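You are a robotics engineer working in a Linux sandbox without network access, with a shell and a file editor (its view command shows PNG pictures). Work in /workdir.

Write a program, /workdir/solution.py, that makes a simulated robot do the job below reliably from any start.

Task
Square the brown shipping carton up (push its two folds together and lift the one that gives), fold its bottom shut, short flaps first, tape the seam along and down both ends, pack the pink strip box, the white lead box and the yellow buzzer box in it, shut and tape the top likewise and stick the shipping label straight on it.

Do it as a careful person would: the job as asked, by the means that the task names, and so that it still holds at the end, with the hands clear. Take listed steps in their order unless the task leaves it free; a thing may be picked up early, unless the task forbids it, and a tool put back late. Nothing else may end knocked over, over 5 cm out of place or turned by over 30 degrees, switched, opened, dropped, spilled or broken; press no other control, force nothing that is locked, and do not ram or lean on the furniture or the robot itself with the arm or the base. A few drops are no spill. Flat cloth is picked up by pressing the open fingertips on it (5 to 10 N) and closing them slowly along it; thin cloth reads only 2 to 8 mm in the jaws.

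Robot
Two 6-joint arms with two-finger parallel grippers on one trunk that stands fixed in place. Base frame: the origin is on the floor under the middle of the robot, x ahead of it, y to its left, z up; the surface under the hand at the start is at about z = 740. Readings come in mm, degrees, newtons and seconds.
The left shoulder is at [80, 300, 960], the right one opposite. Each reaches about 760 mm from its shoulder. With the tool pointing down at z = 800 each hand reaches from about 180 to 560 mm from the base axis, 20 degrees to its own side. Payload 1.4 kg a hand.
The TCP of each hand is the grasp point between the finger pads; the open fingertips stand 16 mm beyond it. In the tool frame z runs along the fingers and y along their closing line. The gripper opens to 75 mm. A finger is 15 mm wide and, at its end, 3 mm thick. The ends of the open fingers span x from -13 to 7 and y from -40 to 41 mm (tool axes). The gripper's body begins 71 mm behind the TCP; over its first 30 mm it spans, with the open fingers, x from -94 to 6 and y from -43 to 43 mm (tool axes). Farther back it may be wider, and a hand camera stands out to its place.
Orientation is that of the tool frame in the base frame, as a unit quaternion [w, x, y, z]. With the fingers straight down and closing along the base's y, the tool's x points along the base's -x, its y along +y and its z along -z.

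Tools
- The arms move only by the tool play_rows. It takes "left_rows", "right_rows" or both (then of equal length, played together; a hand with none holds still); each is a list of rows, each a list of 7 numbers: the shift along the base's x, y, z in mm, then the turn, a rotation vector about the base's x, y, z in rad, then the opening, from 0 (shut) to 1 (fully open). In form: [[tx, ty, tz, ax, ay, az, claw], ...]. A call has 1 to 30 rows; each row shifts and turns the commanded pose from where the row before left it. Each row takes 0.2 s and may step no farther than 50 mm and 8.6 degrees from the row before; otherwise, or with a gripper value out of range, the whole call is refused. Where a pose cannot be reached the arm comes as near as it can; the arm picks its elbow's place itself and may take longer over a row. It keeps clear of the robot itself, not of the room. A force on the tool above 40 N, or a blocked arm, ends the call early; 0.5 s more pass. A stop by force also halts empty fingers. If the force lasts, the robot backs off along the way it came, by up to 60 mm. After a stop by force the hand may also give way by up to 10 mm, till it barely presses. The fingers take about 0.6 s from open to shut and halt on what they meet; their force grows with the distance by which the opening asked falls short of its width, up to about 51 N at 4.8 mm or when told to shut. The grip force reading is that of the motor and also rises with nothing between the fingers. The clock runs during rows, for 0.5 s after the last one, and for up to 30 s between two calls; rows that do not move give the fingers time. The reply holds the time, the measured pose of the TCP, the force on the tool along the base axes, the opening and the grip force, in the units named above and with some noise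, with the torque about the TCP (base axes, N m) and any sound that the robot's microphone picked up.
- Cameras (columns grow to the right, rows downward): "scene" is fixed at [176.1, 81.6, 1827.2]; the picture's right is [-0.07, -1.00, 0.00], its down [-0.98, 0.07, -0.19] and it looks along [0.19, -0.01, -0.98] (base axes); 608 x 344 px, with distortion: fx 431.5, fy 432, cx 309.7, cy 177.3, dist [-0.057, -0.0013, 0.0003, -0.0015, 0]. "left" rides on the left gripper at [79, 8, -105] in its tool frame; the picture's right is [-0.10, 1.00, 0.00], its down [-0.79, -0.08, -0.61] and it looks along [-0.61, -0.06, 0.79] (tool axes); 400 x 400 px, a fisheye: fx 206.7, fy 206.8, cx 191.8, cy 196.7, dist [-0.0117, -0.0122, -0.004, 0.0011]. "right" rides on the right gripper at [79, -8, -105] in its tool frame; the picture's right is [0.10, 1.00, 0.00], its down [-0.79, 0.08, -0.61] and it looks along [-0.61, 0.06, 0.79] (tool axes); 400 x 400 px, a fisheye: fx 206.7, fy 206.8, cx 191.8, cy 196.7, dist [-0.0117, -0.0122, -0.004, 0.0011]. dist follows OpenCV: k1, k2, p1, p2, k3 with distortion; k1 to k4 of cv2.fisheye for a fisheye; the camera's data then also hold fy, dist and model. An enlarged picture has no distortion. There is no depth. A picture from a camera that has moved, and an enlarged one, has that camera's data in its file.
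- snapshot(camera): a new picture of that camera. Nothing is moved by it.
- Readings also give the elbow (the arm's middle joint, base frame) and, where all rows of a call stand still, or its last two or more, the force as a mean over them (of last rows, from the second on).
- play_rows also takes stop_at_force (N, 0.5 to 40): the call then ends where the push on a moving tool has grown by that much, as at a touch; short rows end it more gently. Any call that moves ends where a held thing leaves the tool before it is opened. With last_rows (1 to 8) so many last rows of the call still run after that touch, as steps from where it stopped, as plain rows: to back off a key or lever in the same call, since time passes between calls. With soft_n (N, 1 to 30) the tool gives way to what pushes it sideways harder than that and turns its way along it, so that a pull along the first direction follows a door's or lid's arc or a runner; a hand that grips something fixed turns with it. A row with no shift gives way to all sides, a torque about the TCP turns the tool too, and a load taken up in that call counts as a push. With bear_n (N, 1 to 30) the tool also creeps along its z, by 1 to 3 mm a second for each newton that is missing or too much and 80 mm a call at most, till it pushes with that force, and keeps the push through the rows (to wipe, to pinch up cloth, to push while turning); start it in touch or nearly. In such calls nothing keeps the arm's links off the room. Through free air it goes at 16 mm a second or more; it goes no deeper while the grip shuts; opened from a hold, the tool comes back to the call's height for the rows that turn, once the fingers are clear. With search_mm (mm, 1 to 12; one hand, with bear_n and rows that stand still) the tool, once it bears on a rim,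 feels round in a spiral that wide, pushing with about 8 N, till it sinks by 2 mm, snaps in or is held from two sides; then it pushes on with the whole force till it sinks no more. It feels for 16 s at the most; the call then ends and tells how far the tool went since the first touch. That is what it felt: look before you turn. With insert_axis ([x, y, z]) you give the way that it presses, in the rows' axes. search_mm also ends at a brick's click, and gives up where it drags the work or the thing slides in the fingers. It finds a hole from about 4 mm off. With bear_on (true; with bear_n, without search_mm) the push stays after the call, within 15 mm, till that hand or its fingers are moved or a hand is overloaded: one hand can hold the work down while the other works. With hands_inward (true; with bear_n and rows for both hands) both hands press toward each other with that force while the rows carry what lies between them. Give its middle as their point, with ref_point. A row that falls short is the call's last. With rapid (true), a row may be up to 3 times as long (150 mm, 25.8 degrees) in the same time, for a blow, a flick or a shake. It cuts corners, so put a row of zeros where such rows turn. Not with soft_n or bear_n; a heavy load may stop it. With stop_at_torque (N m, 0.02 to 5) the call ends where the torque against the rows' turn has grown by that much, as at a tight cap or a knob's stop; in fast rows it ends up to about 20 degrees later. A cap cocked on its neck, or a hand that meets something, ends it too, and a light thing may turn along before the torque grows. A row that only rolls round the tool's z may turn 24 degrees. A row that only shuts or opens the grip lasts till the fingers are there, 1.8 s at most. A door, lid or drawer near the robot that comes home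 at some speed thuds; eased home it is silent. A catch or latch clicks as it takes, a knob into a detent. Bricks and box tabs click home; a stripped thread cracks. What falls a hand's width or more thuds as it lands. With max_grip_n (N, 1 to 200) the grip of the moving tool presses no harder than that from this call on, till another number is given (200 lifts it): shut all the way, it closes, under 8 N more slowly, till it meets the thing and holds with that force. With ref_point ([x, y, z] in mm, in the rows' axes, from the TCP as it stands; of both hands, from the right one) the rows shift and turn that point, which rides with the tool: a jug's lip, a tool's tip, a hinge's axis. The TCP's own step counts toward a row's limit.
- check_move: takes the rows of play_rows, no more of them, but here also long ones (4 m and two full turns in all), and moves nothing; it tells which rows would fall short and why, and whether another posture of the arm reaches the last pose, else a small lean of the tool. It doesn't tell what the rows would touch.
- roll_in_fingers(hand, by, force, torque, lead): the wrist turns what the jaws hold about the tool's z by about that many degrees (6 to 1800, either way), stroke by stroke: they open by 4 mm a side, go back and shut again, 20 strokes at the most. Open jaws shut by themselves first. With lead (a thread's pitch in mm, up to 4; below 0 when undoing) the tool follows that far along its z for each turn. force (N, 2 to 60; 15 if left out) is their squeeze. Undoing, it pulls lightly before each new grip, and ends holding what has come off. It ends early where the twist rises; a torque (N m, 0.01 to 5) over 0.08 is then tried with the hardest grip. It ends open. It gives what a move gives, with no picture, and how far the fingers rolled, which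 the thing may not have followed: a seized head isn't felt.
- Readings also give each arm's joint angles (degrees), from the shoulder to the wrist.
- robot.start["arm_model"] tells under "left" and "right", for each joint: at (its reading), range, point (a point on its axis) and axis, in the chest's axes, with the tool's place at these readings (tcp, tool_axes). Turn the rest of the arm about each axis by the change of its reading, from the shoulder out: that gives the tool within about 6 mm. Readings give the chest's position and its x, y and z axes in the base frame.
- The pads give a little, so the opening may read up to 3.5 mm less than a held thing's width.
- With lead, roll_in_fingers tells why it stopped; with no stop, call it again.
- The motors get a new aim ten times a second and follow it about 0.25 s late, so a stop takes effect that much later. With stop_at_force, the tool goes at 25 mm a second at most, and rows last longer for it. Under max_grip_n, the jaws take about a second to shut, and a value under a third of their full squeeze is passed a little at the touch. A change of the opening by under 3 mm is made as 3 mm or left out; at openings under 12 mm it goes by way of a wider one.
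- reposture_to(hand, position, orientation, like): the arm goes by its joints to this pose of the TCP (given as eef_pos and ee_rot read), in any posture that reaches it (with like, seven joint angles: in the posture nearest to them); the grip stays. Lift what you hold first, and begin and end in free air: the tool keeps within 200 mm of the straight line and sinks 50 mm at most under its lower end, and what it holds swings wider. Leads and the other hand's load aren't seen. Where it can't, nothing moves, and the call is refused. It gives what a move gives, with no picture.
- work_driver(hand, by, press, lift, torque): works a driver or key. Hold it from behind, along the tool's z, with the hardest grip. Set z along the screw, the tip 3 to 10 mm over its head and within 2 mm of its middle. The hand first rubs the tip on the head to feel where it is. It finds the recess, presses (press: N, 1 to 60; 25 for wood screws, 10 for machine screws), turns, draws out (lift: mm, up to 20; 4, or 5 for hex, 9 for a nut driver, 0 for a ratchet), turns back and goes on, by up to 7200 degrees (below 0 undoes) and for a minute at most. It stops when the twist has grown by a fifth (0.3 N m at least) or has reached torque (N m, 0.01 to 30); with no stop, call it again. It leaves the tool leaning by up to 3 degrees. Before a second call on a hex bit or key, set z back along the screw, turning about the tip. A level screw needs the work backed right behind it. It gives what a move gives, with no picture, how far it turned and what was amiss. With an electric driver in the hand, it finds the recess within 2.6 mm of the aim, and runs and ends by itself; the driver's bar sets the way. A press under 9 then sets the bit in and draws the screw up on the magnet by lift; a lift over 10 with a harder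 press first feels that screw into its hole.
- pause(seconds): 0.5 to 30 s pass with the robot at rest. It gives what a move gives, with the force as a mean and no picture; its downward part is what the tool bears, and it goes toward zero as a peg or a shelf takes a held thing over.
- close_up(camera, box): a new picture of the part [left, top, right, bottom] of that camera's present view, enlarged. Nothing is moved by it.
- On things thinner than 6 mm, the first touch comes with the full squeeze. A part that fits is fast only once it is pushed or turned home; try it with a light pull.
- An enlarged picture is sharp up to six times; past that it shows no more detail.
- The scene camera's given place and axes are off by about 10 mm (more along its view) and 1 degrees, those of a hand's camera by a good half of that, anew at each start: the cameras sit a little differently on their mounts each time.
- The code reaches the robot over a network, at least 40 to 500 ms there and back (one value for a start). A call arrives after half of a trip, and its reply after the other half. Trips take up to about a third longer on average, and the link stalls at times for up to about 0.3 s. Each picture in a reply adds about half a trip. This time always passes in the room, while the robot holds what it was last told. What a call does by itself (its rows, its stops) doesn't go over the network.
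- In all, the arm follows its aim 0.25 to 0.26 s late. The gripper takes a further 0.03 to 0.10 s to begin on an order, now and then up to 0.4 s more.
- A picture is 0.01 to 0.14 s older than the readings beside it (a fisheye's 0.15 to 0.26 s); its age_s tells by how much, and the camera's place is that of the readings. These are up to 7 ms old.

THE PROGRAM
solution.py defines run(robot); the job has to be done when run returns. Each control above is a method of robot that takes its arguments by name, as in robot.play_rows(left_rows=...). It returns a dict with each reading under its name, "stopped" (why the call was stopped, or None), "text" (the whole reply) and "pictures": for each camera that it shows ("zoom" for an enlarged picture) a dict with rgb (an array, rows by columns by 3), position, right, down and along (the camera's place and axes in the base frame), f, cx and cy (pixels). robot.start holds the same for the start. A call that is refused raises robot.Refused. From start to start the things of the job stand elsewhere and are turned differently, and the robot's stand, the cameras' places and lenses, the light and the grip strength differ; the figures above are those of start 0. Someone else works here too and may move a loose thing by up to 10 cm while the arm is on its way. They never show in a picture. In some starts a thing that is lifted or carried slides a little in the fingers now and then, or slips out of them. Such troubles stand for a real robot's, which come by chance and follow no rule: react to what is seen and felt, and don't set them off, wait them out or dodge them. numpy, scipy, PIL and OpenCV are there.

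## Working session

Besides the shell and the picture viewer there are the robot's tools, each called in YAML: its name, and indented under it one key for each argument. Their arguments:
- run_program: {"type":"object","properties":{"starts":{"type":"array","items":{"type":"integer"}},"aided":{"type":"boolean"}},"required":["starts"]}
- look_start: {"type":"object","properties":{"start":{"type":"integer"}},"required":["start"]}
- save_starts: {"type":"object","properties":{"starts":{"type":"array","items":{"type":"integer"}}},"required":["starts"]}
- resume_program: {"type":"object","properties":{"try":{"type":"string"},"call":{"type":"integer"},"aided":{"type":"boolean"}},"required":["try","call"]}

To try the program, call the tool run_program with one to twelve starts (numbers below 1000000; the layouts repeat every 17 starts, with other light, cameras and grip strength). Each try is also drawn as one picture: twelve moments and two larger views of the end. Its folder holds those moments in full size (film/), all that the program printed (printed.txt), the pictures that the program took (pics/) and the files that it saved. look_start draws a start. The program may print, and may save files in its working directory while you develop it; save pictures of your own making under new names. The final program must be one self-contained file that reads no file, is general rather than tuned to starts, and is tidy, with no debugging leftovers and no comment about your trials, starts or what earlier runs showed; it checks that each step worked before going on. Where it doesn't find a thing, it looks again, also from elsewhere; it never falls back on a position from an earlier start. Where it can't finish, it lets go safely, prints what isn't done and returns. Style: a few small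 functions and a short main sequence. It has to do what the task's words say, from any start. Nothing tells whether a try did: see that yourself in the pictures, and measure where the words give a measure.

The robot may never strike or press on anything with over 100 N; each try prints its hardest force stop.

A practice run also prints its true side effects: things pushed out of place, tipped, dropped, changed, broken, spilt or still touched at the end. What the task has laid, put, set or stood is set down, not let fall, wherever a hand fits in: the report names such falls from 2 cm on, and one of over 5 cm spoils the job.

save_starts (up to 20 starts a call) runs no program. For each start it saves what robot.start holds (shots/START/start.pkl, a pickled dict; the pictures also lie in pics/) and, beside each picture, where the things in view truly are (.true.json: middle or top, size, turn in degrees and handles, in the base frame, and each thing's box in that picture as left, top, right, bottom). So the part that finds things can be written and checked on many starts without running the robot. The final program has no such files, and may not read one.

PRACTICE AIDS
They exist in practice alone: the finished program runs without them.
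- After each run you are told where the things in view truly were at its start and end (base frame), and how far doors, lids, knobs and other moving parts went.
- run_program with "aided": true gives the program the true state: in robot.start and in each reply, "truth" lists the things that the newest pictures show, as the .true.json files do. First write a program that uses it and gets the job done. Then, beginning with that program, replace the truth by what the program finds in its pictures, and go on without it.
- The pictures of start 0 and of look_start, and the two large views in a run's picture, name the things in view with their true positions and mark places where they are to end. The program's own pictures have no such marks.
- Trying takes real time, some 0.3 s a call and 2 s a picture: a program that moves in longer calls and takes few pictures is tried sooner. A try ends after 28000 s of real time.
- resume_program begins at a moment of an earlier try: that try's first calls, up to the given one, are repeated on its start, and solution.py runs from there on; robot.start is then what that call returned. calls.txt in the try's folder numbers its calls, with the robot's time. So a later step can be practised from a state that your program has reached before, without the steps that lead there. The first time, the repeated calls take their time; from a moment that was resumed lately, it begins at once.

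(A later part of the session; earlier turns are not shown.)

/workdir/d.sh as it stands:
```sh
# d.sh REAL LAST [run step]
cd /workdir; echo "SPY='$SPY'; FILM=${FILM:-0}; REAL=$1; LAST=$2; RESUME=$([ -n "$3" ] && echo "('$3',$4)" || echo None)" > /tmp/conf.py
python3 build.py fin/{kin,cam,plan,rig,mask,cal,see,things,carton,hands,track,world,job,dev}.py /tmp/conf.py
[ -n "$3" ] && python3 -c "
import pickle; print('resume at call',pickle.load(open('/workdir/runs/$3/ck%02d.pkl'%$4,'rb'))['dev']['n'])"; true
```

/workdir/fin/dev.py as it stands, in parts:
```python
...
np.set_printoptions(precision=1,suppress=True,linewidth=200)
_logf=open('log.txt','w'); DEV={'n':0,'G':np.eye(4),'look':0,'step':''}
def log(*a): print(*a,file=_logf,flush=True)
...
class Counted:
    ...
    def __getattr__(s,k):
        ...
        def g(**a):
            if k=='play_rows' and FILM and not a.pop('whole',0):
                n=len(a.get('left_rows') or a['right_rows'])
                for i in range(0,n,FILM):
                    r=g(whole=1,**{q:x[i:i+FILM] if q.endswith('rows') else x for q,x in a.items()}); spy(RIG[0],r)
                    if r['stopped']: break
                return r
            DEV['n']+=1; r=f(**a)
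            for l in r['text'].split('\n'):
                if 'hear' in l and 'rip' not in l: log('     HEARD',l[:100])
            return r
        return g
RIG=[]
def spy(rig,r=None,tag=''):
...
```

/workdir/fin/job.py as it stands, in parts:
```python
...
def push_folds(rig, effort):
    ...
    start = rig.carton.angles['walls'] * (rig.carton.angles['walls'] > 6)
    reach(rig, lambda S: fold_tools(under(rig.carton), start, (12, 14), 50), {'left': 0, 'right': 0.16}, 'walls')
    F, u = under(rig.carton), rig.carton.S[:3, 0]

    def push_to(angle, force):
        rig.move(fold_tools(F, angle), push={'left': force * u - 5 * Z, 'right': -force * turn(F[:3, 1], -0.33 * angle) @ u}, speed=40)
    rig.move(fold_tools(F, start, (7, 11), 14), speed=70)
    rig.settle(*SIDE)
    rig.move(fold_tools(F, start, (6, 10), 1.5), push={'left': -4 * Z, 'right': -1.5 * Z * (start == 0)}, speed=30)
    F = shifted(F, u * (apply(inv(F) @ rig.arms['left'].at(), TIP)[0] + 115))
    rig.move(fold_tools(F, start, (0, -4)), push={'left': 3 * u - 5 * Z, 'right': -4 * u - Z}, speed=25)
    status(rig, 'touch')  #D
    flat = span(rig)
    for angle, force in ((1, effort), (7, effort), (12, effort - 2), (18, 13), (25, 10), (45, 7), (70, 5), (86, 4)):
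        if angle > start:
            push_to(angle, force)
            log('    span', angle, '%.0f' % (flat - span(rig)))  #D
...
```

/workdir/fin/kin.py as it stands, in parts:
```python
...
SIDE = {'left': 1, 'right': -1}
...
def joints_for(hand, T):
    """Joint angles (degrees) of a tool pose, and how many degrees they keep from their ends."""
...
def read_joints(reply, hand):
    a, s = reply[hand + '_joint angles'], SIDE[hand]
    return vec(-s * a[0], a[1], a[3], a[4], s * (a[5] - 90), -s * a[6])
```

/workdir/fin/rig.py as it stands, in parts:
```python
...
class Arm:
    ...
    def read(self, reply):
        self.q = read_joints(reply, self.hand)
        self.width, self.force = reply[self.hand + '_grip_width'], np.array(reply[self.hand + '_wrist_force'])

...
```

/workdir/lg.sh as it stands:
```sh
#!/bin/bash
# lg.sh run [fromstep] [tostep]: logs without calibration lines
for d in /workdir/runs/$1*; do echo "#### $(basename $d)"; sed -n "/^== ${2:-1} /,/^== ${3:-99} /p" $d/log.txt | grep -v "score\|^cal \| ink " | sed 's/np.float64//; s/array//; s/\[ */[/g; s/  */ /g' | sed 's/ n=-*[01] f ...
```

```bash
cd /workdir; ls runs | tail -12; W=190 ./lg.sh 117_start5 | cut -c1-170 | head -230
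```

```text
111_start1
112_start1
113_start1
114_start0
114_start3
114_start8
114_start9
115_start0
117_start0
117_start13
117_start5
117_start9
#### 117_start5
== 1 clear_site call 88 t100
parking white (0, 0, 0, 0) 10 (440, 370, 160) 10
 #1 t132 white [458. 268.] 76 err [1.6 -2.1] 0.3 ['s', 'l']
 grip t138 l at [458.2 270.2 774.2] err [-0.2 -0.7 -2.8] 0.2deg F [4.2 -0.2 -0.9] w 54.0
 #2 t150 white [438. 369.] 160 err [2.3 0.1] 0.5 ['s', 'l']
parking yellow (180, 0, -30, 0) 10 (640, 355, 0) 10
 #3 t154 yellow [645. 203.] 5 err [1.9 2.6] -0.2 ['s', 'l']
 grip t164 l at [631.5 203. 762.7] err [-3.2 1.3 -6.7] 0.8deg F [4.6 -0.3 0.8] w 52.8
 #4 t176 yellow [644. 357.] 0 err [1.5 -1.3] 0.1 ['s', 'l']
parking pink (180, 0, 0, 0) 10 (300, 355, 0) 10
 #5 t182 pink [432. 57.] 8 err [2.1 0.3] 0.4 ['s', 'l']
 grip t188 l at [429. 55.8 776.1] err [0.1 -0.5 1.1] 0.5deg F [0. -1. 2.3] w 50.9
 #6 t200 pink [298. 353.] -0 err [2.2 -0.9] 0.4 ['s', 'l']
== 2 draw_flat call 160 t200
site (0, -20, 7) worth 10
 #7 t208 flat [377. -194.] -100 err [1.4 3.1] -0.5 ['s', 'l', 'r']
 drawn t221 l at [376.8 46. 767.3] err [-1.5 -1.2 0.7] 0.5deg F [2.6 -1.8 7. ] w 0.0
 drawn t221 r at [414.5 -144.1 769.7] err [1.6 -0.2 3. ] 0.1deg F [0.3 0.6 7.5] w 0.0
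 #8 t225 flat [401. -50.] -78 err [0. 0.7] -0.7 ['s', 'l', 'r']
== 3 square_up call 184 t225
 #9 t232 slr [351. -58.3 747.6] yaw 11.7 tip 0 w=3 fit 0.31 | off [0.1 0.8] -0.5 tip 0
 touch t238 l at [329. 151.5 755.1] err [-1.4 -0.2 0.1] 0.5deg F [0.5 3.7 8.6] w 0.0
 touch t238 r at [405. -232.1 759.4] err [-3.4 5.1 3.7] 0.8deg F [2.2 -3.8 0.3] w 11.8
 span 1 -2
 span 7 -2
 span 12 1
 span 18 5
 span 25 10
 span 45 29
 span 70 68
 span 86 101
 squared t250 l at [329.8 150.6 755.3] err [-0.7 -1.1 0.2] 0.8deg F [-1.2 3.3 8.7] w 0.0
 squared t250 r at [374.1 -93.9 903.3] err [-5.5 5.1 -3.9] 1.8deg F [5.1 -2.1 0.1] w 11.8
 left off t253 l at [319.1 191.2 755. ] err [-2.2 -4.5 -0. ] 1.3deg F [3. -1.4 -1.9] w 0.0
 left off t253 r at [374.5 -95. 902. ] err [-5.2 4. -2.3] 1.7deg F [3.2 -0.1 5.1] w 12.2
 #10 t255 slr [337.1 28.6 818.9] yaw 8.4 tip 0 w=88 fit 0.42 | off [2.1 0.9] 0.1 tip 0
== 4 stand_bottom_up call 212 t255
site (0, 0, 0) worth 10
 #11 t266 slr [336.5 28.8 818.9] yaw 8.4 tip 0 w=87 fit 0.43 | off [1.4 1.5] 0.1 tip 0
 lip t272 l at [353.9 79. 971.5] err [-3.4 0. -4.2] 1.1deg F [0.1 -0.5 -3.3] w 2.7
 stood t285 l at [465. 5.5 976.5] err [3. -4.5 3.5] 1.7deg F [3.8 -3.8 4.9] w 2.7
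 #12 t286 slr [409.5 12.3 918. ] yaw -1.5 tip 0 w=47 fit 0.33 | off [2.2 2.8] -1.6 tip 0
 handover t297 l at [464.7 6.9 975.5] err [2.7 -3.1 2.5] 1.5deg F [4.1 -2.6 4.9] w 2.7
 handover t297 r at [463.8 -92.4 972. ] err [0.2 0.8 -1.8] 0.8deg F [5.1 0.2 3.2] w 2.7
 #13 t301 slr [409.2 9.4 918. ] yaw -1.2 tip 0 w=46 fit 0.40 | off [1.7 -2.5] 0.2 tip 0
 #14 t314 slr [388.8 -40. 918. ] yaw -2.3 tip 0 w=89 fit 0.30 | off [1.1 0.5] -0.0 tip 0
== 5 fold_bottom_short_flaps call 261 t314
 #15 t317 slr [388.4 -40. 918. ] yaw -2.0 tip 0 w=89 n=0 f=0 l=2 r=0 fit 0.36 | off [0.9 0.2] 0.3 tip 0
 short t329 l at [385.9 29.9 895.8] err [-5.1 -2.1 -5.1] 1.3deg F [-1.3 -2. 4.4] w 0.0
 #16 t333 slr [387. -37. 918.] yaw -2.3 tip 0 w=87 n=0 f=0 l=63 r=0 fit 0.44 | off [1.8 -0.3] 0.0 tip 0
 #17 t338 slr [387.9 -36.7 918. ] yaw -2.9 tip 0 w=87 n=0 f=2 l=63 r=0 fit 0.38 | off [2.7 -0.1] -0.6 tip 0
 far flap t343 l at [466. 63.1 977.3] err [-1.6 -0.4 2.4] 1.5deg F [2.4 0.3 0.5] w 2.7
 #18 t348 slr [387.9 -35.3 918. ] yaw -3.0 tip 0 w=87 n=0 f=2 l=63 r=1 fit 0.36 | off [2.7 1.2] -1.3 tip 0
 short t359 r at [381.5 -108.9 898.2] err [-2.4 2.7 -2.7] 1.1deg F [-0.6 2.1 4.5] w 0.0
 #19 t363 slr [382.3 -36.7 918. ] yaw -3.6 tip 0 w=88 n=0 f=2 l=63 r=84 fit 0.40 | off [3.2 1.3] -0.9 tip 0
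== 6 fold_long_flaps call 304 t363
site (0, 0, 0) worth 10
 #20 t367 slr [411. -52.4 918. ] yaw 0.8 tip 0 w=88 n=0 f=2 l=63 r=84 fit 0.41 | off [1.9 1.7] -1.0 tip 0
 #21 t377 slr [410.8 -53.6 918. ] yaw 0.8 tip 0 w=88 n=0 f=2 l=63 r=84 fit 0.41 | off [1. 0.8] -0.9 tip 0
 #22 t397 slr [412.1 -52.8 918. ] yaw 1.3 tip 0 w=88 n=0 f=67 l=89 r=89 fit 0.40 | off [1.2 -0.3] 0.1 tip 0
 near 14 6 [-22.5 9.9 60.3]
 near 16 4 [-22. 12.6 59.3]
 near 17 5 [-21.8 13.4 58.8]
 near 18 7 [-22.2 13.8 57.6]
 near 22 8 [-22.3 17.4 56.4]
 near 30 9 [-21.6 25.7 52.7]
 near 41 9 [-22.7 36.2 47.7]
 near 48 8 [-22.7 42.2 42.1]
 near 49 8 [-21.7 42.1 41.5]
 near 49 10 [-22.5 41.6 41.1]
 near 48 11 [-22.5 40. 41.1]
 near 48 12 [-21.7 40.5 40.3]
 near 48 12 [-21.9 40.9 40.9]
 near 49 12 [-21.9 40.9 40.1]
 #23 t415 slr [412.5 -54.2 918. ] yaw 1.8 tip 0 w=88 n=50 f=71 l=89 r=89 fit 0.36 | off [0.8 -1.8] 0.2 tip 0
 #24 t422 slr [418.3 -53.3 918. ] yaw 1.6 tip 0 w=88 n=90 f=87 l=89 r=89 fit 0.30 | off [1.2 -1.1] -0.1 tip 0
 #25 t425 slr [417.9 -70.4 918. ] yaw 2.3 tip 0 w=88 n=46 f=47 l=89 r=89 fit 0.36 | off [1.5 0.1] 0.3 tip 0
== 7 tape_seam call 365 t425
site (-10, 0, 0) worth 10
 #26 t436 slr [417. -69.8 918. ] yaw 0.9 tip 0 w=88 n=46 f=47 l=89 r=89 fit 0.36 | off [0.5 0.7] -1.1 tip 0
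 slid t446 l at [355.5 42.9 905.4] err [2.2 -6.3 4.9] 2.0deg F [4. -1.1 -0.9] w 55.9
 slid t446 r at [398.7 -201.1 901.8] err [-4.3 8.2 1.3] 2.5deg F [4.2 -2. 0.7] w 55.9
 #27 t448 slr [379.3 -80.1 918. ] yaw 45.0 tip 0 w=88 n=46 f=47 l=89 r=89 fit 0.38 | off [0. 1.5] 0.1 tip 0
gun stand (-40, 0, 20) 10
 #28 t459 gun [523. -612.] 11 err [-2.4 2.7] 0.0 ['s', 'r']
 gun t466 r at [470.1 -639.4 786.7] err [0.4 0.8 -6.3] 0.7deg F [1.5 -1.9 -2.3] w 55.9
 #29 t472 gun [523. -613.] 12 err [-2.8 2.1] 0.7 ['s', 'r']
 gun t481 r at [470.6 -640.4 781.7] err [1. 0.9 -11.3] 0.6deg F [0. 0.5 -7.3] w 21.7
 #30 t498 gun [484. -618.] 30 err [-2.3 1. ] -0.5 ['s', 'r']
 gun t506 r at [457.7 -656.7 786.2] err [1.4 -2.7 -7.8] 0.3deg F [1. 0.8 -6.7] w 21.7
 #31 t514 sl [381.1 -79.9 918. ] yaw 44.9 tip 0 w=88 n=47 f=46 l=89 r=89 fit 0.36 | off [1.8 1.7] -0.1 tip 0
 #32 t527 sl [381.8 -82.3 918. ] yaw 45.5 tip 0 w=88 n=88 f=92 l=89 r=89 fit 0.26 | off [1.7 0.3] 0.6 tip 0
 ready roller [154.9 -0.7 -29.6] F [0.8 1.3 -6.7] w 21.7 grip off [-1.9 -3.1 -0.6]
 up roller [125.4 -0.8 -18.5] F [4.4 -0.2 -7. ] w 21.7 
 over roller [96.5 -1.6 17. ] F [5.1 3.3 -2.8] w 21.7 
 first half roller [8.8 1.1 17.2] F [2.9 2.5 3.2] w 21.7 grip off [4.3 -0.3 0.8]
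 second half roller [-83.7 0.4 19.5] F [2.5 -1.7 -0.5] w 21.7 
 edge roller [-95.7 -1. 19. ] F [2.8 -2.4 0.9] w 21.7 
 round roller [-133. 0.2 -19.4] F [-1.7 -1.8 -1.6] w 21.7 
 down roller [-119.1 -1.2 -53.2] F [-5.8 -1.6 0.1] w 21.7 grip off [3.3 -4.3 0.9]
 HEARD heard: snap
 cut roller [-124.6 7.5 -48. ] F [-4.6 3.3 -1.4] w 21.7 
 away roller [-155.6 -1.8 -74.4] F [2.7 -2.4 -4.3] w 21.7 
 #36 t606 s [385.5 -90.3 918. ] yaw 49.7 tip 0 w=88 n=77 f=92 l=89 r=89 fit 0.43 | off [-0. 1.5] 0.6 n-13 tip 0
== 8 turn_over call 511 t606
site (0, 0, 0) worth 10
 #37 t621 slr [385.3 -89.9 918. ] yaw 48.7 tip 0 w=88 n=77 f=92 l=89 r=89 fit 0.30 | off [0.2 1.8] -0.3 n-13 tip 0
 slid t631 l at [474.3 115.3 897. ] err [-6.1 2.4 -3.6] 2.0deg F [-4.5 5.3 -0.1] w 56.2
 slid t631 r at [361.4 -115.8 907.4] err [17.3 -4.5 6.8] 4.5deg F [0.7 -6.8 4.3] w 56.2
 #38 t634 slr [424.6 -6.7 918. ] yaw 3.6 tip 0 w=88 n=77 f=92 l=89 r=89 fit 0.37 | off [-0. -0.6] -0.2 n-13 tip 0
UNREACHABLE right [409. -168.3 875. ] (([-4.6, 23.7, 138.5, -7.5, 81.6, -122.1]), (-4.146695632912284))
 #39 t642 slr [425.6 -6.2 918. ] yaw 3.7 tip 0 w=88 n=77 f=92 l=89 r=89 fit 0.26 | off [1. -0.1] -0.2 n-13 tip 0
 tipped t651 l at [423.9 128.4 859.8] err [4. -1.9 14. ] 3.2deg F [-2.5 5.8 3.5] w 55.9
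 tipped t651 r at [424.5 -127.1 861.1] err [4.7 3.1 15.4] 3.4deg F [-1.4 -6.9 3.8] w 55.9
 #40 t654 slr [368.8 -4. 819. ] yaw 1.7 tip 0 w=92 fit 0.29 | off [1.8 1.4] -0.4 tip 0
site (-20, 0, 0) worth 10
 #41 t667 sl [368.8 -5.3 819. ] yaw 1.8 tip 0 w=92 fit 0.46 | off [1.8 0.2] -0.3 tip 0
 lip t674 l at [391.3 2.6 946.2] err [1.3 0.1 0.9] 0.9deg F [-1.4 0.5 -1.5] w 2.7
 stood t684 l at [442.8 50.8 897.9] err [0.8 0.8 -0.1] 0.5deg F [0.1 0.4 2. ] w 2.7
 #42 t688 sl [367.7 41.6 843. ] yaw -0.5 tip 0 w=92 n=1 f=-3 l=1 r=2 fit 0.59 | off [0.6 1.1] -0.6 tip 0
== 9 pack call 577 t688
 #43 t695 white [437. 369.] 159 err [1.1 -0.3] 0.0 ['s', 'l']
 grip t701 l at [467.8 356.1 775.1] err [-1.1 -1.1 -2.2] 0.2deg F [2. 0.3 1.9] w 54.0
 #44 t709 sl [367.8 42.1 843. ] yaw -0.7 tip 0 w=92 n=1 f=-3 l=1 r=2 fit 0.40 | off [0.7 1.6] -0.8 tip 0
 down 130 t712 l at [374.5 61.3 918. ] err [0.5 1.1 -0.3] 0.3deg F [-4.1 4.7 -2. ] w 54.0
 down 85 t715 l at [389.4 61.9 873.8] err [0.3 1.9 -0.1] 0.7deg F [-3.8 5.1 -0.6] w 54.0
 down 48 t718 l at [402.1 59.4 838.9] err [0.7 -0.4 0.4] 0.3deg F [-2.5 3.6 -0.6] w 54.0
 down 22 t719 l at [401.5 59.2 814. ] err [0. -0.6 1.5] 0.3deg F [-0.9 -0.2 0. ] w 54.0
 down -2 t720 l at [400.2 59.3 790.2] err [-1.2 -0.5 1.7] 0.3deg F [0.1 0.8 1.3] w 54.0
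 #45 t726 sl [369. 40.9 843. ] yaw -0.1 tip 0 w=92 n=1 f=-3 l=1 r=2 fit 0.65 | off [0.4 0.9] -0.9 tip 0
 boxes pink [-313. -74. -85.] 0 tilt 0 white [-51. 37. -77.] 89 tilt 0 yello [-318. 272. -86.] -179 tilt 0
 #47 t732 yellow [643. 357.] 0 err [1.1 -1. ] -0.1 ['s', 'l']
 grip t742 l at [604.1 356.5 760.7] err [-5.2 -0.5 -10.6] 1.1deg F [1. 0.8 0. ] w 52.8
 #48 t748 sl [368.8 41. 843. ] yaw -0.0 tip 0 w=92 n=1 f=-3 l=1 r=2 fit 0.50 | off [0.2 1. ] -0.7 tip 0
 down 130 t751 l at [374. 13.5 909.5] err [-0.8 -0.3 -2.8] 0.2deg F [-3.6 2.1 -2.7] w 52.8
 down 85 t754 l at [390.6 13.3 866. ] err [0.6 -0.4 -1.9] 0.3deg F [4.1 -2.7 -0.4] w 52.8
 down 48 t757 l at [403.5 13.5 832.2] err [1.3 -0.3 -0.2] 0.7deg F [0.9 0.2 1. ] w 53.2
 down 22 t759 l at [403. 13.8 806.8] err [0.7 0. 0.3] 0.5deg F [0. 0.2 1.6] w 53.2
 down -2 t760 l at [402.8 13.9 784.9] err [0.6 0.2 2.5] 0.3deg F [-0.1 -0.6 2.2] w 53.2
 #49 t766 sl [369.1 40.7 843. ] yaw 0.2 tip 0 w=92 n=1 f=-3 l=1 r=2 fit 0.62 | off [0.5 0.4] -0.7 tip 0
 boxes pink [-313. -72. -85.] 0 tilt 0 white [-51. 37. -77.] 89 tilt 0 yello [63. 34. -79.] 89 tilt 0
 #51 t772 pink [299. 353.] 0 err [3.2 -0.7] 0.7 ['s', 'l']
 grip t778 l at [297.5 353.5 773.6] err [1.8 0.4 -1.3] 0.6deg F [-0.8 0.4 -0.7] w 50.9
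 #52 t787 sl [368.4 41.4 843. ] yaw -0.4 tip 0 w=92 n=1 f=-3 l=1 r=2 fit 0.40 | off [-0.1 1.1] -1.4 tip 0
 down 130 t790 l at [363.7 45.1 914.9] err [1.2 0.1 -1. ] 0.5deg F [-4.1 4.5 -2.3] w 50.9
 down 85 t792 l at [347.9 45.4 870.7] err [-0.8 0.3 -0.7] 0.4deg F [-3.3 2.5 -0.9] w 50.9
 down 48 t794 l at [336.8 45.9 836.2] err [-0.7 0.8 0.7] 0.2deg F [0.3 -0.5 0.4] w 50.9
 down 22 t796 l at [337. 45.1 807.8] err [-0.5 -0. -1.7] 0.5deg F [-1.3 0.9 -2.4] w 50.9
 down -2 t798 l at [336.4 45.7 788.1] err [-1.1 0.6 2.7] 0.3deg F [-0.2 -0.9 0. ] w 50.9
 #53 t803 sl [363.6 41.3 843. ] yaw -1.2 tip 0 w=92 n=1 f=-3 l=1 r=2 fit 0.63 | off [0.5 1.4] -0.7 tip 0
 boxes pink [-1. -37. -78.] -90 tilt 0 white [-51. 39. -77.] 89 tilt 0 yello [64. 35. -79.] 87 tilt 0
== 10 fold_top_short_flaps call 689 t803
 #55 t811 slr [363.7 40.9 843. ] yaw -1.0 tip 0 w=94 n=1 f=-3 l=0 r=2 fit 0.35 | off [0.7 1.1] -0.5 tip 0
 short t822 l at [361.4 115.2 823.7] err [-3.5 -3.5 -2.2] 0.8deg F [0.5 -2.4 4.5] w 0.0
 short t822 r at [355.9 -27.2 821.4] err [-6.5 -0.1 -4.4] 1.1deg F [-0.4 2.7 4.5] w 0.0
 #56 t826 slr [351.3 40.1 843. ] yaw -0.9 tip 0 w=93 n=1 f=-3 l=64 r=65 fit 0.40 | off [1.7 -0.1] -0.2 tip 0
 #57 t832 slr [351.6 40.7 843. ] yaw -1.2 tip 0 w=93 n=1 f=-4 l=64 r=65 fit 0.36 | off [2. 0.5] -0.5 tip 0
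 far flap t837 l at [433.7 143.6 899. ] err [-1.1 0.7 -0.7] 0.6deg F [0.6 0.2 0.2] w 2.7
== 11 fold_long_flaps call 717 t837
site (20, -20, -5) worth 10
 #58 t844 slr [423.4 -73.4 843. ] yaw -5.7 tip 0 w=93 n=1 f=-4 l=64 r=65 fit 0.40 | off [1.6 1. ] -0.8 tip 0
 #59 t851 slr [422.5 -74.3 843. ] yaw -6.0 tip 0 w=93 n=1 f=-4 l=64 r=65 fit 0.43 | off [0.6 0.6] -1.0 tip 0
 #60 t874 slr [420.8 -74.1 843. ] yaw -5.5 tip 0 w=93 n=-0 f=66 l=89 r=89 fit 0.41 | off [0.4 -1.1] -0.4 tip 0
 near 12 6 [-22.9 7.4 57.9]
 near 15 5 [-22.6 10.1 58.2]
 near 16 6 [-23.3 11.1 57.7]
 near 17 7 [-22.7 12.3 57.5]
 near 20 9 [-22.3 15.2 56. ]
 near 28 10 [-22.6 22.7 52.5]
 near 39 10 [-22.6 32.6 46.6]
 near 51 9 [-23.1 42.5 38.1]
 #61 t888 slr [420.3 -74.1 843. ] yaw -5.6 tip 0 w=93 n=70 f=68 l=89 r=89 fit 0.32 | off [-0.1 -1. ] -0.5 tip 0
 #62 t894 slr [420.7 -73.6 843. ] yaw -5.9 tip 0 w=93 n=91 f=85 l=89 r=89 fit 0.24 | off [0.4 -0.5] -0.9 tip 0
 #63 t898 slr [413.9 -81.3 843. ] yaw -5.5 tip 0 w=93 n=49 f=45 l=89 r=89 fit 0.38 | off [0.7 1.7] -0.7 tip 0
== 12 tape_seam call 774 t898
site (0, 0, 0) worth 10
 #64 t914 slr [413. -82. 843.] yaw -5.4 tip 0 w=93 n=49 f=45 l=89 r=89 fit 0.37 | off [-0.2 1. ] -0.6 tip 0
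LOOSE stopped in row 6 (right hand): the held thing left the tool; the commanded pose is now the measured one
 slid t924 l at [366.7 46. 829. ] err [3.4 -3.1 3.4] 1.5deg F [3.2 0.9 -3. ] w 55.9
 slid t924 r at [411.4 -203.7 827.1] err [-1.6 5.6 1.6] 1.6deg F [-4.4 -2.1 1.2] w 56.2
 #65 t927 slr [392. -79.7 843. ] yaw 43.2 tip 0 w=93 n=49 f=45 l=89 r=89 fit 0.37 | off [-0.1 1.1] -0.4 tip 0
 #66 t942 gun [490. -622.] 28 err [-0.5 1.8] -0.9 ['s', 'r']
 gun t950 r at [462.2 -656.4 788.1] err [1. 0.1 -5.9] 0.6deg F [-0.5 0.3 -6.8] w 21.7
 #67 t959 sl [392.1 -79.7 843. ] yaw 43.2 tip 0 w=93 n=49 f=45 l=89 r=89 fit 0.44 | off [-0. 1.1] -0.3 tip 0
 #68 t971 sl [393. -81.3 843. ] yaw 43.4 tip 0 w=93 n=87 f=87 l=89 r=89 fit 0.23 | off [1.2 -0. ] -0.4 tip 0
 ready roller [151.2 -1.3 -28.2] F [-1.6 -1.7 -4. ] w 21.7 grip off [3.7 -0.9 1.6]
 up roller [126.7 1.9 -21.1] F [5.4 0.2 -8.2] w 21.7 
 over roller [93. -2.4 18.1] F [4.7 2.9 -3.1] w 21.7 
 first half roller [8.8 1.6 18.9] F [4. 2.3 3.5] w 21.7 grip off [4.7 0.6 4.1]
 second half roller [-82.3 -0.3 20.6] F [2.7 -2.3 2.4] w 21.7 
 edge roller [-95.9 -4.6 20.1] F [2.5 -1.8 2.3] w 21.7 
 round roller [-135.8 1.3 -18.8] F [-0.8 -0.7 -1.4] w 21.7 
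 down roller [-131.5 3.4 -55.8] F [-6. -1.5 -1.6] w 21.7 grip off [6.2 -2.9 3.9]
 cut roller [-135.5 13. -45. ] F [-6.2 1.9 -2.8] w 21.7 
 away roller [-163.4 6.6 -65.4] F [2.7 -1.8 -2.9] w 21.7 
 #72 t1047 s [391.7 -80.8 843. ] yaw 43.4 tip 0 w=93 n=81 f=81 l=89 r=89 fit 0.46 | off [-0.4 1.2] 0.1 n-9 f-10 tip 0
== 13 put_gun_back call 883 t1047
 #73 t1055 gun [492. -630.] 27 err [-3.3 -1.2] -1.0 ['s', 'r']
 gun t1063 r at [449.8 -672. 783.1] err [1.3 -0.7 -9.9] 0.2deg F [1.2 0.7 -6.6] w 21.7
== 14 stick_label call 903 t1071
label grip (0, 30) 10
site (0, 0, 0) worth 10
 #74 t1081 slr [392.3 -81. 843. ] yaw 43.3 tip 0 w=93 n=81 f=81 l=89 r=89 fit 0.37 | off [-0. 0.6] -0.1 n-9 f-10 tip 0
 slid t1091 l at [447.7 131.7 823.9] err [-17.6 -1.1 -1.8] 4.3deg F [4. 5.8 3.3] w 57.8
 slid t1091 r at [358.9 -106.2 829.6] err [29.7 -15. 3.9] 8.5deg F [0.6 -8.7 3.9] w 56.2
 #75 t1094 slr [407.8 9.6 843. ] yaw 4.3 tip 0 w=93 n=81 f=81 l=89 r=89 fit 0.32 | off [0.5 0. ] -0.7 n-9 f-10 tip 0
 #76 t1106 label [552. -448.] -6 err [-2. 2.3] -0.1 ['s', 'r']
 label up (([458., 62., 64.]), 'yaw', (-10.910748249441227), 'tilt', 36) w 0.0
 #78 t1122 slr [408.3 9.7 843. ] yaw 4.6 tip 0 w=93 n=81 f=81 l=89 r=89 fit 0.38 | off [1. 0.1] -0.5 n-9 f-10 tip 0
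 label over (([-13., -36., 82.]), 'yaw', (88.81758781503052), 'tilt', 45) w 0.0
 dab t1150 l at [375.7 15. 862.7] err [5.5 -5.1 6.2] 2.2deg F [0.8 0.7 9.7] w 0.0
 dab t1154 l at [378.2 -25.4 863.7] err [4.8 -5.5 7.2] 2.0deg F [0.2 1. 9.4] w 0.0
 label end (([-0., -36., 3.]), 'yaw', (89.81758781503052), 'tilt', 0) w 74.9
== 15 withdraw call 977 t1156
DONE t1160
call 979
```

```bash
cd /workdir; for d in runs/117_* runs/114_*; do echo $d $(stat -c %y $d/ck00.pkl 2>/dev/null | cut -c12-19) $(stat -c %y $d/log.txt | cut -c12-19) $(tail -n 2 $d/log.txt | tr '\n' ' ' | cut -c1-80); done; ls runs/117_start5; cat runs/117_start5/printed.txt | head; du -sh runs; df -h /workdir | tail -1; sed -n 1,12p runs/117_start5/calls.txt | cut -c1-200; nproc; free -g
```

```text
runs/117_start0 00:38:56 00:46:01 #19 t359 slr [386.5 -29. 918. ] yaw -1.9 tip 0 w=85 n=0 f=5 l=63 r=11 fit 0.
runs/117_start13 00:38:56 00:44:04 UNREACHABLE left [249.5 113.6 841.2] (array([ -63.1, 47.5, 185.9, -120.7, 1
runs/117_start5 00:38:56 01:01:00 DONE t1160 call 979
runs/117_start9 00:38:56 00:42:36 parking white (180, 0, -10, 12) -6 (460, 460, 120) 10 FAILED no free place for t
runs/114_start0 00:10:01 00:17:01 #23 t381 slr [453.1 -62.8 916.8] yaw -0.6 tip 0 w=88 n=25 f=40 l=88 r=88 legs
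runs/114_start3 00:10:01 00:17:43 #27 t438 slr [445.5 -68.2 916.8] yaw -2.7 tip 0 w=88 n=23 f=40 l=88 r=88 legs
runs/114_start8 00:10:01 00:17:29 #25 t421 slr [433.3 -52. 916.8] yaw 3.1 tip 0 w=90 n=26 f=39 l=85 r=86 legs
runs/114_start9 00:10:01 00:14:53 lip t310 l at [315.5 119.2 975.8] err [2.5 3.6 0. ] 3.1deg F [-2.6 1.7 -1.6]
calls.txt
ck00.pkl
ck01.pkl
ck02.pkl
ck03.pkl
ck04.pkl
ck05.pkl
ck06.pkl
ck07.pkl
ck08.pkl
ck09.pkl
ck10.pkl
ck11.pkl
ck12.pkl
ck13.pkl
ck14.pkl
ck15.pkl
ck17.pkl
film
film.png
log.txt
looks
pics
printed.txt
solution.py
3.2G	runs
/dev/vda        252G  4.7G   77G   6% /
1 2.0 s play_rows
2 3.8 s play_rows
3 3.8 s snapshot
4 3.9 s close_up
5 4.0 s close_up
6 4.1 s close_up
7 4.2 s close_up
8 4.3 s close_up
9 7.7 s play_rows
10 8.8 s pause
11 8.8 s snapshot
12 11.0 s play_rows
2
               total        used        free      shared  buff/cache   available
Mem:               3           0           3           0           0           3
Swap:              0           0           0
```

```bash
cd /workdir; W=190 ./lg.sh 117_start9 | cut -c1-170 | head -40;  W=190 ./lg.sh 117_start13 3 | cut -c1-170 | head -40; W=190 ./lg.sh 117_start0 4 | cut -c1-170 | head -40
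```

```text
#### 117_start9
== 1 clear_site call 88 t111
parking white (180, 20, 40, -12) 10 (240, 400, 300) 10
 #1 t140 white [167. 297.] 73 err [-1.3 -4.8] -0.4 ['s', 'l']
STOP ["left hand out of reach, approached as far as the arm can: row 2 (row 2: the arm would meet the robot's body; short by 16.0 mm and 1.0 degrees)"]
 #2 t143 white [168. 298.] 73 err [-0.5 -3.3] 0.0 ['s', 'l']
STOP ["left hand out of reach, approached as far as the arm can: row 1 (row 1: the arm would meet the robot's body; short by 15.0 mm and 1.0 degrees)"]
STOP ["left hand out of reach, approached as far as the arm can: row 1 (row 1: the arm would meet the robot's body; short by 19.0 mm and 1.0 degrees)"]
 grip t150 l at [205.7 341.6 834.7] err [-0. 0.8 -0.5] 0.4deg F [2.3 1.4 -1.7] w 0.0
 #3 t154 white [168. 297.] 73 err [-0.1 -4.2] -0.8 ['s', 'l']
parking white (180, 0, -10, 12) -6 (240, 430, 0) 10
parking pink (180, 0, 0, 0) 10 (280, 415, 340) 10
 #4 t163 pink [301. 185.] -7 err [0.4 -3. ] -0.4 ['s', 'l']
 grip t171 l at [287.6 190.1 772.6] err [-10.6 5.1 -2.4] 0.9deg F [2.4 -1.6 -1.8] w 74.7
 #5 t175 pink [302. 185.] -6 err [1. -2.2] 0.1 ['s', 'l']
parking white (180, 0, -10, 12) -6 (240, 430, 0) 10
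parking pink (180, 0, 0, 0) 10 (280, 415, 340) 10
 #6 t180 pink [301. 185.] -7 err [0.5 -3. ] -0.4 ['s', 'l']
 grip t189 l at [287.4 189.6 772.1] err [-10.9 4.5 -2.9] 1.0deg F [2.6 -0.7 -2.2] w 74.7
 #7 t192 pink [302. 186.] -7 err [1.1 -1.9] 0.0 ['s', 'l']
parking white (180, 0, -10, 12) -6 (240, 430, 0) 10
parking pink (180, 0, 0, 0) 10 (280, 415, 340) 10
 #8 t198 pink [301. 185.] -7 err [0.5 -2.7] -0.6 ['s', 'l']
 grip t206 l at [287.3 190.8 772.8] err [-11. 5.3 -2.2] 1.0deg F [2.3 -1.3 -2.2] w 74.7
 #9 t210 pink [301. 186.] -7 err [0.5 -1.8] -0.1 ['s', 'l']
parking white (180, 0, -10, 12) -6 (240, 430, 0) 10
parking pink (180, 0, 0, 0) 10 (280, 415, 340) 10
 #10 t215 pink [301. 185.] -7 err [0.1 -2.8] -0.6 ['s', 'l']
 grip t226 l at [301.2 185.5 773.2] err [3.2 0.1 -1.8] 0.8deg F [-1.2 1.7 1.8] w 50.8
 #11 t241 pink [270. 422.] 160 err [0.6 -2.5] 0.4 ['s', 'l']
parking white (180, 0, -10, 12) -6 (460, 460, 120) 10
FAILED no free place for the boxes call 194
#### 117_start13
== 3 square_up call 185 t282
 #9 t293 slr [353.1 -59. 744.9] yaw 14.8 tip 0 w=1 fit 0.39 | off [-1.4 -0.1] 0.0 tip 0
STOP stopped in row 3 (left hand): the force on the tool passed its limit at 40 N (the readings are from after the stop); the commanded pose is now the measured one
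 touch t300 l at [311.9 170.4 755. ] err [-4.4 1.5 -0.1] 2.0deg F [-0.1 0.4 2.7] w 0.0
 touch t300 r at [412.7 -215.2 758.5] err [-2. 0.1 2.8] 0.2deg F [5.8 -5.4 -2.3] w 11.8
 span 1 -0
 span 7 2
 span 12 6
 span 18 10
 span 25 16
 span 45 33
 span 70 69
 span 86 97
 squared t314 l at [312.3 170.9 755.3] err [-4. 2. 0.2] 1.7deg F [-1.5 0.6 2.7] w 0.0
 squared t314 r at [378.4 -77. 910.5] err [-0.3 1.8 3.2] 0.4deg F [4.6 -1.7 0.7] w 11.9
 left off t318 l at [304.5 209.9 755.1] err [-0.4 -2.5 0. ] 0.5deg F [2.2 -1.5 -0.6] w 0.0
 left off t318 r at [377.9 -84.1 900.2] err [-0.8 -5.4 -4.1] 3.0deg F [0.1 0. 1.9] w 11.9
 #10 t321 slr [332.3 41.6 818.9] yaw 15.9 tip 0 w=88 fit -0.30 | off [7.1 -29.3] 5.3 w+16 tip 15
== 4 stand_bottom_up call 212 t321
site (-10, 0, 0) worth 10
 #11 t342 slr [346.5 101. 781.6] yaw -4.4 tip 0 w=30 fit 0.36 | off [-0.3 0.2] 0.1 tip 0
UNREACHABLE left [249.5 113.6 841.2] (([-63.1, 47.5, 185.9, -120.7, 16.1, 65.3]), (-32.705560644126464))
FAILED the left hand cannot reach its place call 221
#### 117_start0
== 4 stand_bottom_up call 161 t204
site (0, 0, 0) worth 10
 #7 t217 slr [314. 74. 818.8] yaw 11.0 tip 0 w=86 fit 0.32 | off [1.4 0.9] 0.1 tip 0
 lip t224 l at [333.8 128. 974.3] err [0.8 4.9 -1.2] 0.9deg F [-2.5 1.5 -1.3] w 2.6
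 stood t237 l at [462.1 9.1 983.8] err [0.1 -0.9 10.8] 1.6deg F [-2.7 2.9 5.9] w 2.6
 #8 t239 slr [425.2 30.5 918. ] yaw -0.5 tip 0 w=29 fit 0.32 | off [2.5 2.3] -0.8 tip 0
 handover t251 l at [463.4 8.8 983.4] err [1.4 -1.2 10.4] 1.9deg F [-0.8 1.2 6.4] w 2.6
 handover t251 r at [463.4 -87.7 977.3] err [0.8 0.7 3.4] 0.6deg F [4.7 0.9 3.7] w 2.8
 #9 t256 slr [427.1 24.9 918. ] yaw -0.5 tip 0 w=31 fit 0.33 | off [2.8 -2.5] 0.1 tip 1
 #10 t270 slr [390.9 -41.3 918. ] yaw -0.7 tip 0 w=88 fit 0.34 | off [1.4 -0.9] 0.3 tip 0
== 5 fold_bottom_short_flaps call 216 t270
 #11 t273 slr [391.2 -40.7 918. ] yaw 0.1 tip 0 w=90 fit 0.30 | off [1.8 -0.4] 1.1 tip 0
 short t285 l at [388.6 31.3 899. ] err [-2.5 -1.5 -1.9] 0.7deg F [-0.8 -1.8 3.9] w 0.0
 #12 t289 slr [388.8 -37.6 918. ] yaw -1.0 tip 0 w=86 n=0 f=0 l=63 r=0 fit 0.43 | off [2.4 -0.7] 0.1 tip 0
 #13 t295 slr [389.8 -37.7 918. ] yaw -1.4 tip 0 w=86 n=0 f=5 l=63 r=0 fit 0.41 | off [3.5 -0.7] -0.4 f+5 tip 0
 far flap t301 l at [462.2 65.3 976.8] err [-2.3 0.8 2.1] 1.8deg F [-0.7 1.4 0.9] w 2.8
 #14 t307 slr [388.1 -35.1 918. ] yaw -1.0 tip 0 w=88 n=0 f=5 l=63 r=0 fit 0.34 | off [2.7 1.2] -0.6 tip 0
 short t318 r at [427. -156.2 922.3] err [40.4 -44.9 21.4] 13.6deg F [0.5 -11.7 17.6] w 0.0
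 #15 t322 slr [388.5 -29.4 918. ] yaw -1.4 tip 0 w=86 n=0 f=5 l=63 r=10 fit 0.34 | off [3.7 1. ] -0.4 n+5 tip 0
 #16 t325 slr [388. -29.8 918. ] yaw -1.5 tip 0 w=86 n=0 f=5 l=63 r=10 fit 0.34 | off [3.2 0.6] -0.6 n+5 tip 0
 short t337 r at [425.1 -155.4 922.4] err [39.4 -47.1 21.5] 13.9deg F [1. -13. 17.4] w 0.0
 #17 t341 slr [386.8 -29.1 918. ] yaw -1.7 tip 0 w=86 n=0 f=5 l=63 r=11 fit 0.32 | off [3.2 0.8] -0.6 n+6 tip 0
 #18 t345 slr [386.4 -29.8 918. ] yaw -1.8 tip 0 w=85 n=0 f=5 l=63 r=11 fit 0.34 | off [3. 0.3] -0.7 n+6 tip 0
 short t355 r at [421.7 -155.3 922.3] err [38.1 -46. 21.5] 13.9deg F [0.1 -11.7 19.3] w 0.0
 #19 t359 slr [386.5 -29. 918. ] yaw -1.9 tip 0 w=85 n=0 f=5 l=63 r=11 fit 0.32 | off [3.4 0.4] -0.7 n+6 tip 0
FAILED a short flap did not fold call 290
```

```bash
cd /workdir; cp -r fin fin_117; python3 - <<'E'
import re
p='fin/dev.py'; s=open(p).read()
s=s.replace("""            DEV['n']+=1; r=f(**a)
""","""            DEV['n']+=1; r=f(**a)
            if k in('play_rows','pause') and RIG:
                w=sys._getframe(1); st=[]
                while w: st.append('%s:%d'%(w.f_code.co_name,w.f_lineno)); w=w.f_back
                print(DEV['n'],'t%.1f'%r['time'],len(a.get('left_rows') or a.get('right_rows') or []),'<'.join(x.split(':')[0] for x in st[1:4]),*['| %s q %s trail %s F %s w %.1f g %.0f'%(h[0],read_joints(r,h),joints_for(h,RIG[0].arms[h].sent)[0]-read_joints(r,h),np.array(r[h+'_wrist_force']),r[h+'_grip_width'],r[h+'_grasp_force']) for h in SIDE if h+'_rows' in a],r['stopped'] or '',file=_trf,flush=True)
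""")
s=s.replace("_logf=open('log.txt','w');","_logf=open('log.txt','w'); _trf=open('trace.txt','w');")
open(p,'w').write(s)

p='fin/job.py'; s=open(p).read()
s=s.replace("""push={'left': -4 * Z, 'right': -1.5 * Z * (start == 0)}, speed=30)""","""push={'left': -4 * Z, 'right': -1.5 * Z * (start == 0)}, speed=10)""")
open(p,'w').write(s)
E
FILM=0 bash d.sh 1 1 117_start9 1; cat build.py | head -40
```

```text
resume at call 88
import sys,re
out=''
for f in sys.argv[1:]:
    t=open(f).read()
    t=re.sub(r'^from [a-z]+ import \*\n','',t,flags=re.M)
    out+=t+'\n\n'
open('/workdir/solution.py','w').write(out)
compile(out,'solution.py','exec')
import ast,collections
names=[]
for n in ast.parse(out).body:
    if isinstance(n,(ast.FunctionDef,ast.ClassDef)): names.append(n.name)
    if isinstance(n,ast.Assign): names+=[x.id for t in n.targets for x in ast.walk(t) if isinstance(x,ast.Name)]
d=[k for k,c in collections.Counter(names).items() if c>1]
if d: print('DUPLICATE NAMES',d)
```

resume_program:
  try: "117_start9"
  call: 88
  aided: true

```text
start 9: the program ran to its end; ended at 184 s after 66 calls; force stops 0; side effects: none; picture: runs/118_start9/film.png
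truly, at the start (base frame, mm): brown shipping carton middle [339.0, -27.0, 742.0], turned -94.0 degrees; pink strip box middle [303.0, 176.0, 758.0], turned -9.0 degrees; brown shipping carton inside top [295.0, -24.0, 818.0], turned -94.0 degrees; white lead box middle [240.0, 327.0, 759.0], turned -108.0 degrees; yellow buzzer box middle [400.0, 366.0, 757.0], turned 80.0 degrees; shipping label middle [544.0, -361.0, 815.0], turned -96.0 degrees; brown shipping carton back wall middle [329.0, -177.0, 751.0], turned to 178.0 degrees (shut 90.0, open 0.0); brown shipping carton back bottom flap middle [241.0, -171.0, 751.0], turned to 0.0 degrees (shut 90.0, open 0.0); brown shipping carton front bottom flap middle [251.0, -21.0, 742.0], turned to 0.0 degrees (shut 90.0, open 0.0); brown shipping carton left wall middle [342.0, 8.0, 748.0], turned to 2.0 degrees (shut 90.0, open 0.0); brown shipping carton left bottom flap middle [257.0, 14.0, 748.0], turned to 0.0 degrees (shut 90.0, open 0.0); brown shipping carton right wall middle [327.0, -212.0, 744.0], turned to 2.0 degrees (shut 90.0, open 0.0); brown shipping carton right bottom flap middle [242.0, -206.0, 744.0], turned to -0.0 degrees (shut 90.0, open 0.0); brown shipping carton back top flap middle [418.0, -183.0, 751.0], turned to 0.0 degrees (shut 90.0, open 0.0); brown shipping carton front top flap middle [428.0, -33.0, 742.0], turned to 0.0 degrees (shut 90.0, open 0.0); brown shipping carton left top flap middle [427.0, 2.0, 748.0], turned to 0.0 degrees (shut 90.0, open 0.0)
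truly, at the end (base frame, mm): brown shipping carton middle [339.0, -27.0, 742.0], turned -94.0 degrees; pink strip box middle [281.0, 416.0, 758.0], turned -23.0 degrees; brown shipping carton inside top [295.0, -24.0, 818.0], turned -94.0 degrees; white lead box middle [175.0, 295.0, 759.0], turned -109.0 degrees; yellow buzzer box middle [400.0, 366.0, 757.0], turned 80.0 degrees; shipping label middle [544.0, -361.0, 815.0], turned -96.0 degrees; red tape gun middle [331.0, -492.0, 769.0], turned 25.0 degrees; brown shipping carton right wall middle [327.0, -212.0, 744.0], turned to 2.0 degrees (shut 90.0, open 0.0); brown shipping carton right bottom flap middle [242.0, -206.0, 744.0], turned to -0.0 degrees (shut 90.0, open 0.0); brown shipping carton back wall middle [329.0, -177.0, 751.0], turned to 178.0 degrees (shut 90.0, open 0.0); brown shipping carton right top flap middle [412.0, -218.0, 744.0], turned to -0.0 degrees (shut 90.0, open 0.0); brown shipping carton back bottom flap middle [241.0, -171.0, 751.0], turned to 0.0 degrees (shut 90.0, open 0.0); brown shipping carton back top flap middle [418.0, -183.0, 751.0], turned to 0.0 degrees (shut 90.0, open 0.0); label feeder middle [570.0, -364.0, 777.0], turned -96.0 degrees; brown shipping carton left bottom flap middle [257.0, 14.0, 748.0], turned to 0.0 degrees (shut 90.0, open 0.0); brown shipping carton left wall middle [342.0, 8.0, 748.0], turned to 2.0 degrees (shut 90.0, open 0.0)
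truly, parts that move: brown shipping carton back wall turns from 90 (shut) to 0 (open) degrees: 178 at the start, 178 to 178 on the way, 178 at the end; brown shipping carton back bottom flap turns from 90 (shut) to 0 (open) degrees: 0 at the start, 0 to 0 on the way, 0 at the end; brown shipping carton front bottom flap turns from 90 (shut) to 0 (open) degrees: 0 at the start, 0 to 0 on the way, 0 at the end; brown shipping carton left wall turns from 90 (shut) to 0 (open) degrees: 2 at the start, 2 to 2 on the way, 2 at the end; brown shipping carton left bottom flap turns from 90 (shut) to 0 (open) degrees: 0 at the start, 0 to 0 on the way, 0 at the end; brown shipping carton right wall turns from 90 (shut) to 0 (open) degrees: 2 at the start, 2 to 2 on the way, 2 at the end; brown shipping carton right bottom flap turns from 90 (shut) to 0 (open) degrees: -0 at the start, -0 to -0 on the way, -0 at the end; brown shipping carton back top flap turns from 90 (shut) to 0 (open) degrees: 0 at the start, 0 to 0 on the way, 0 at the end
```

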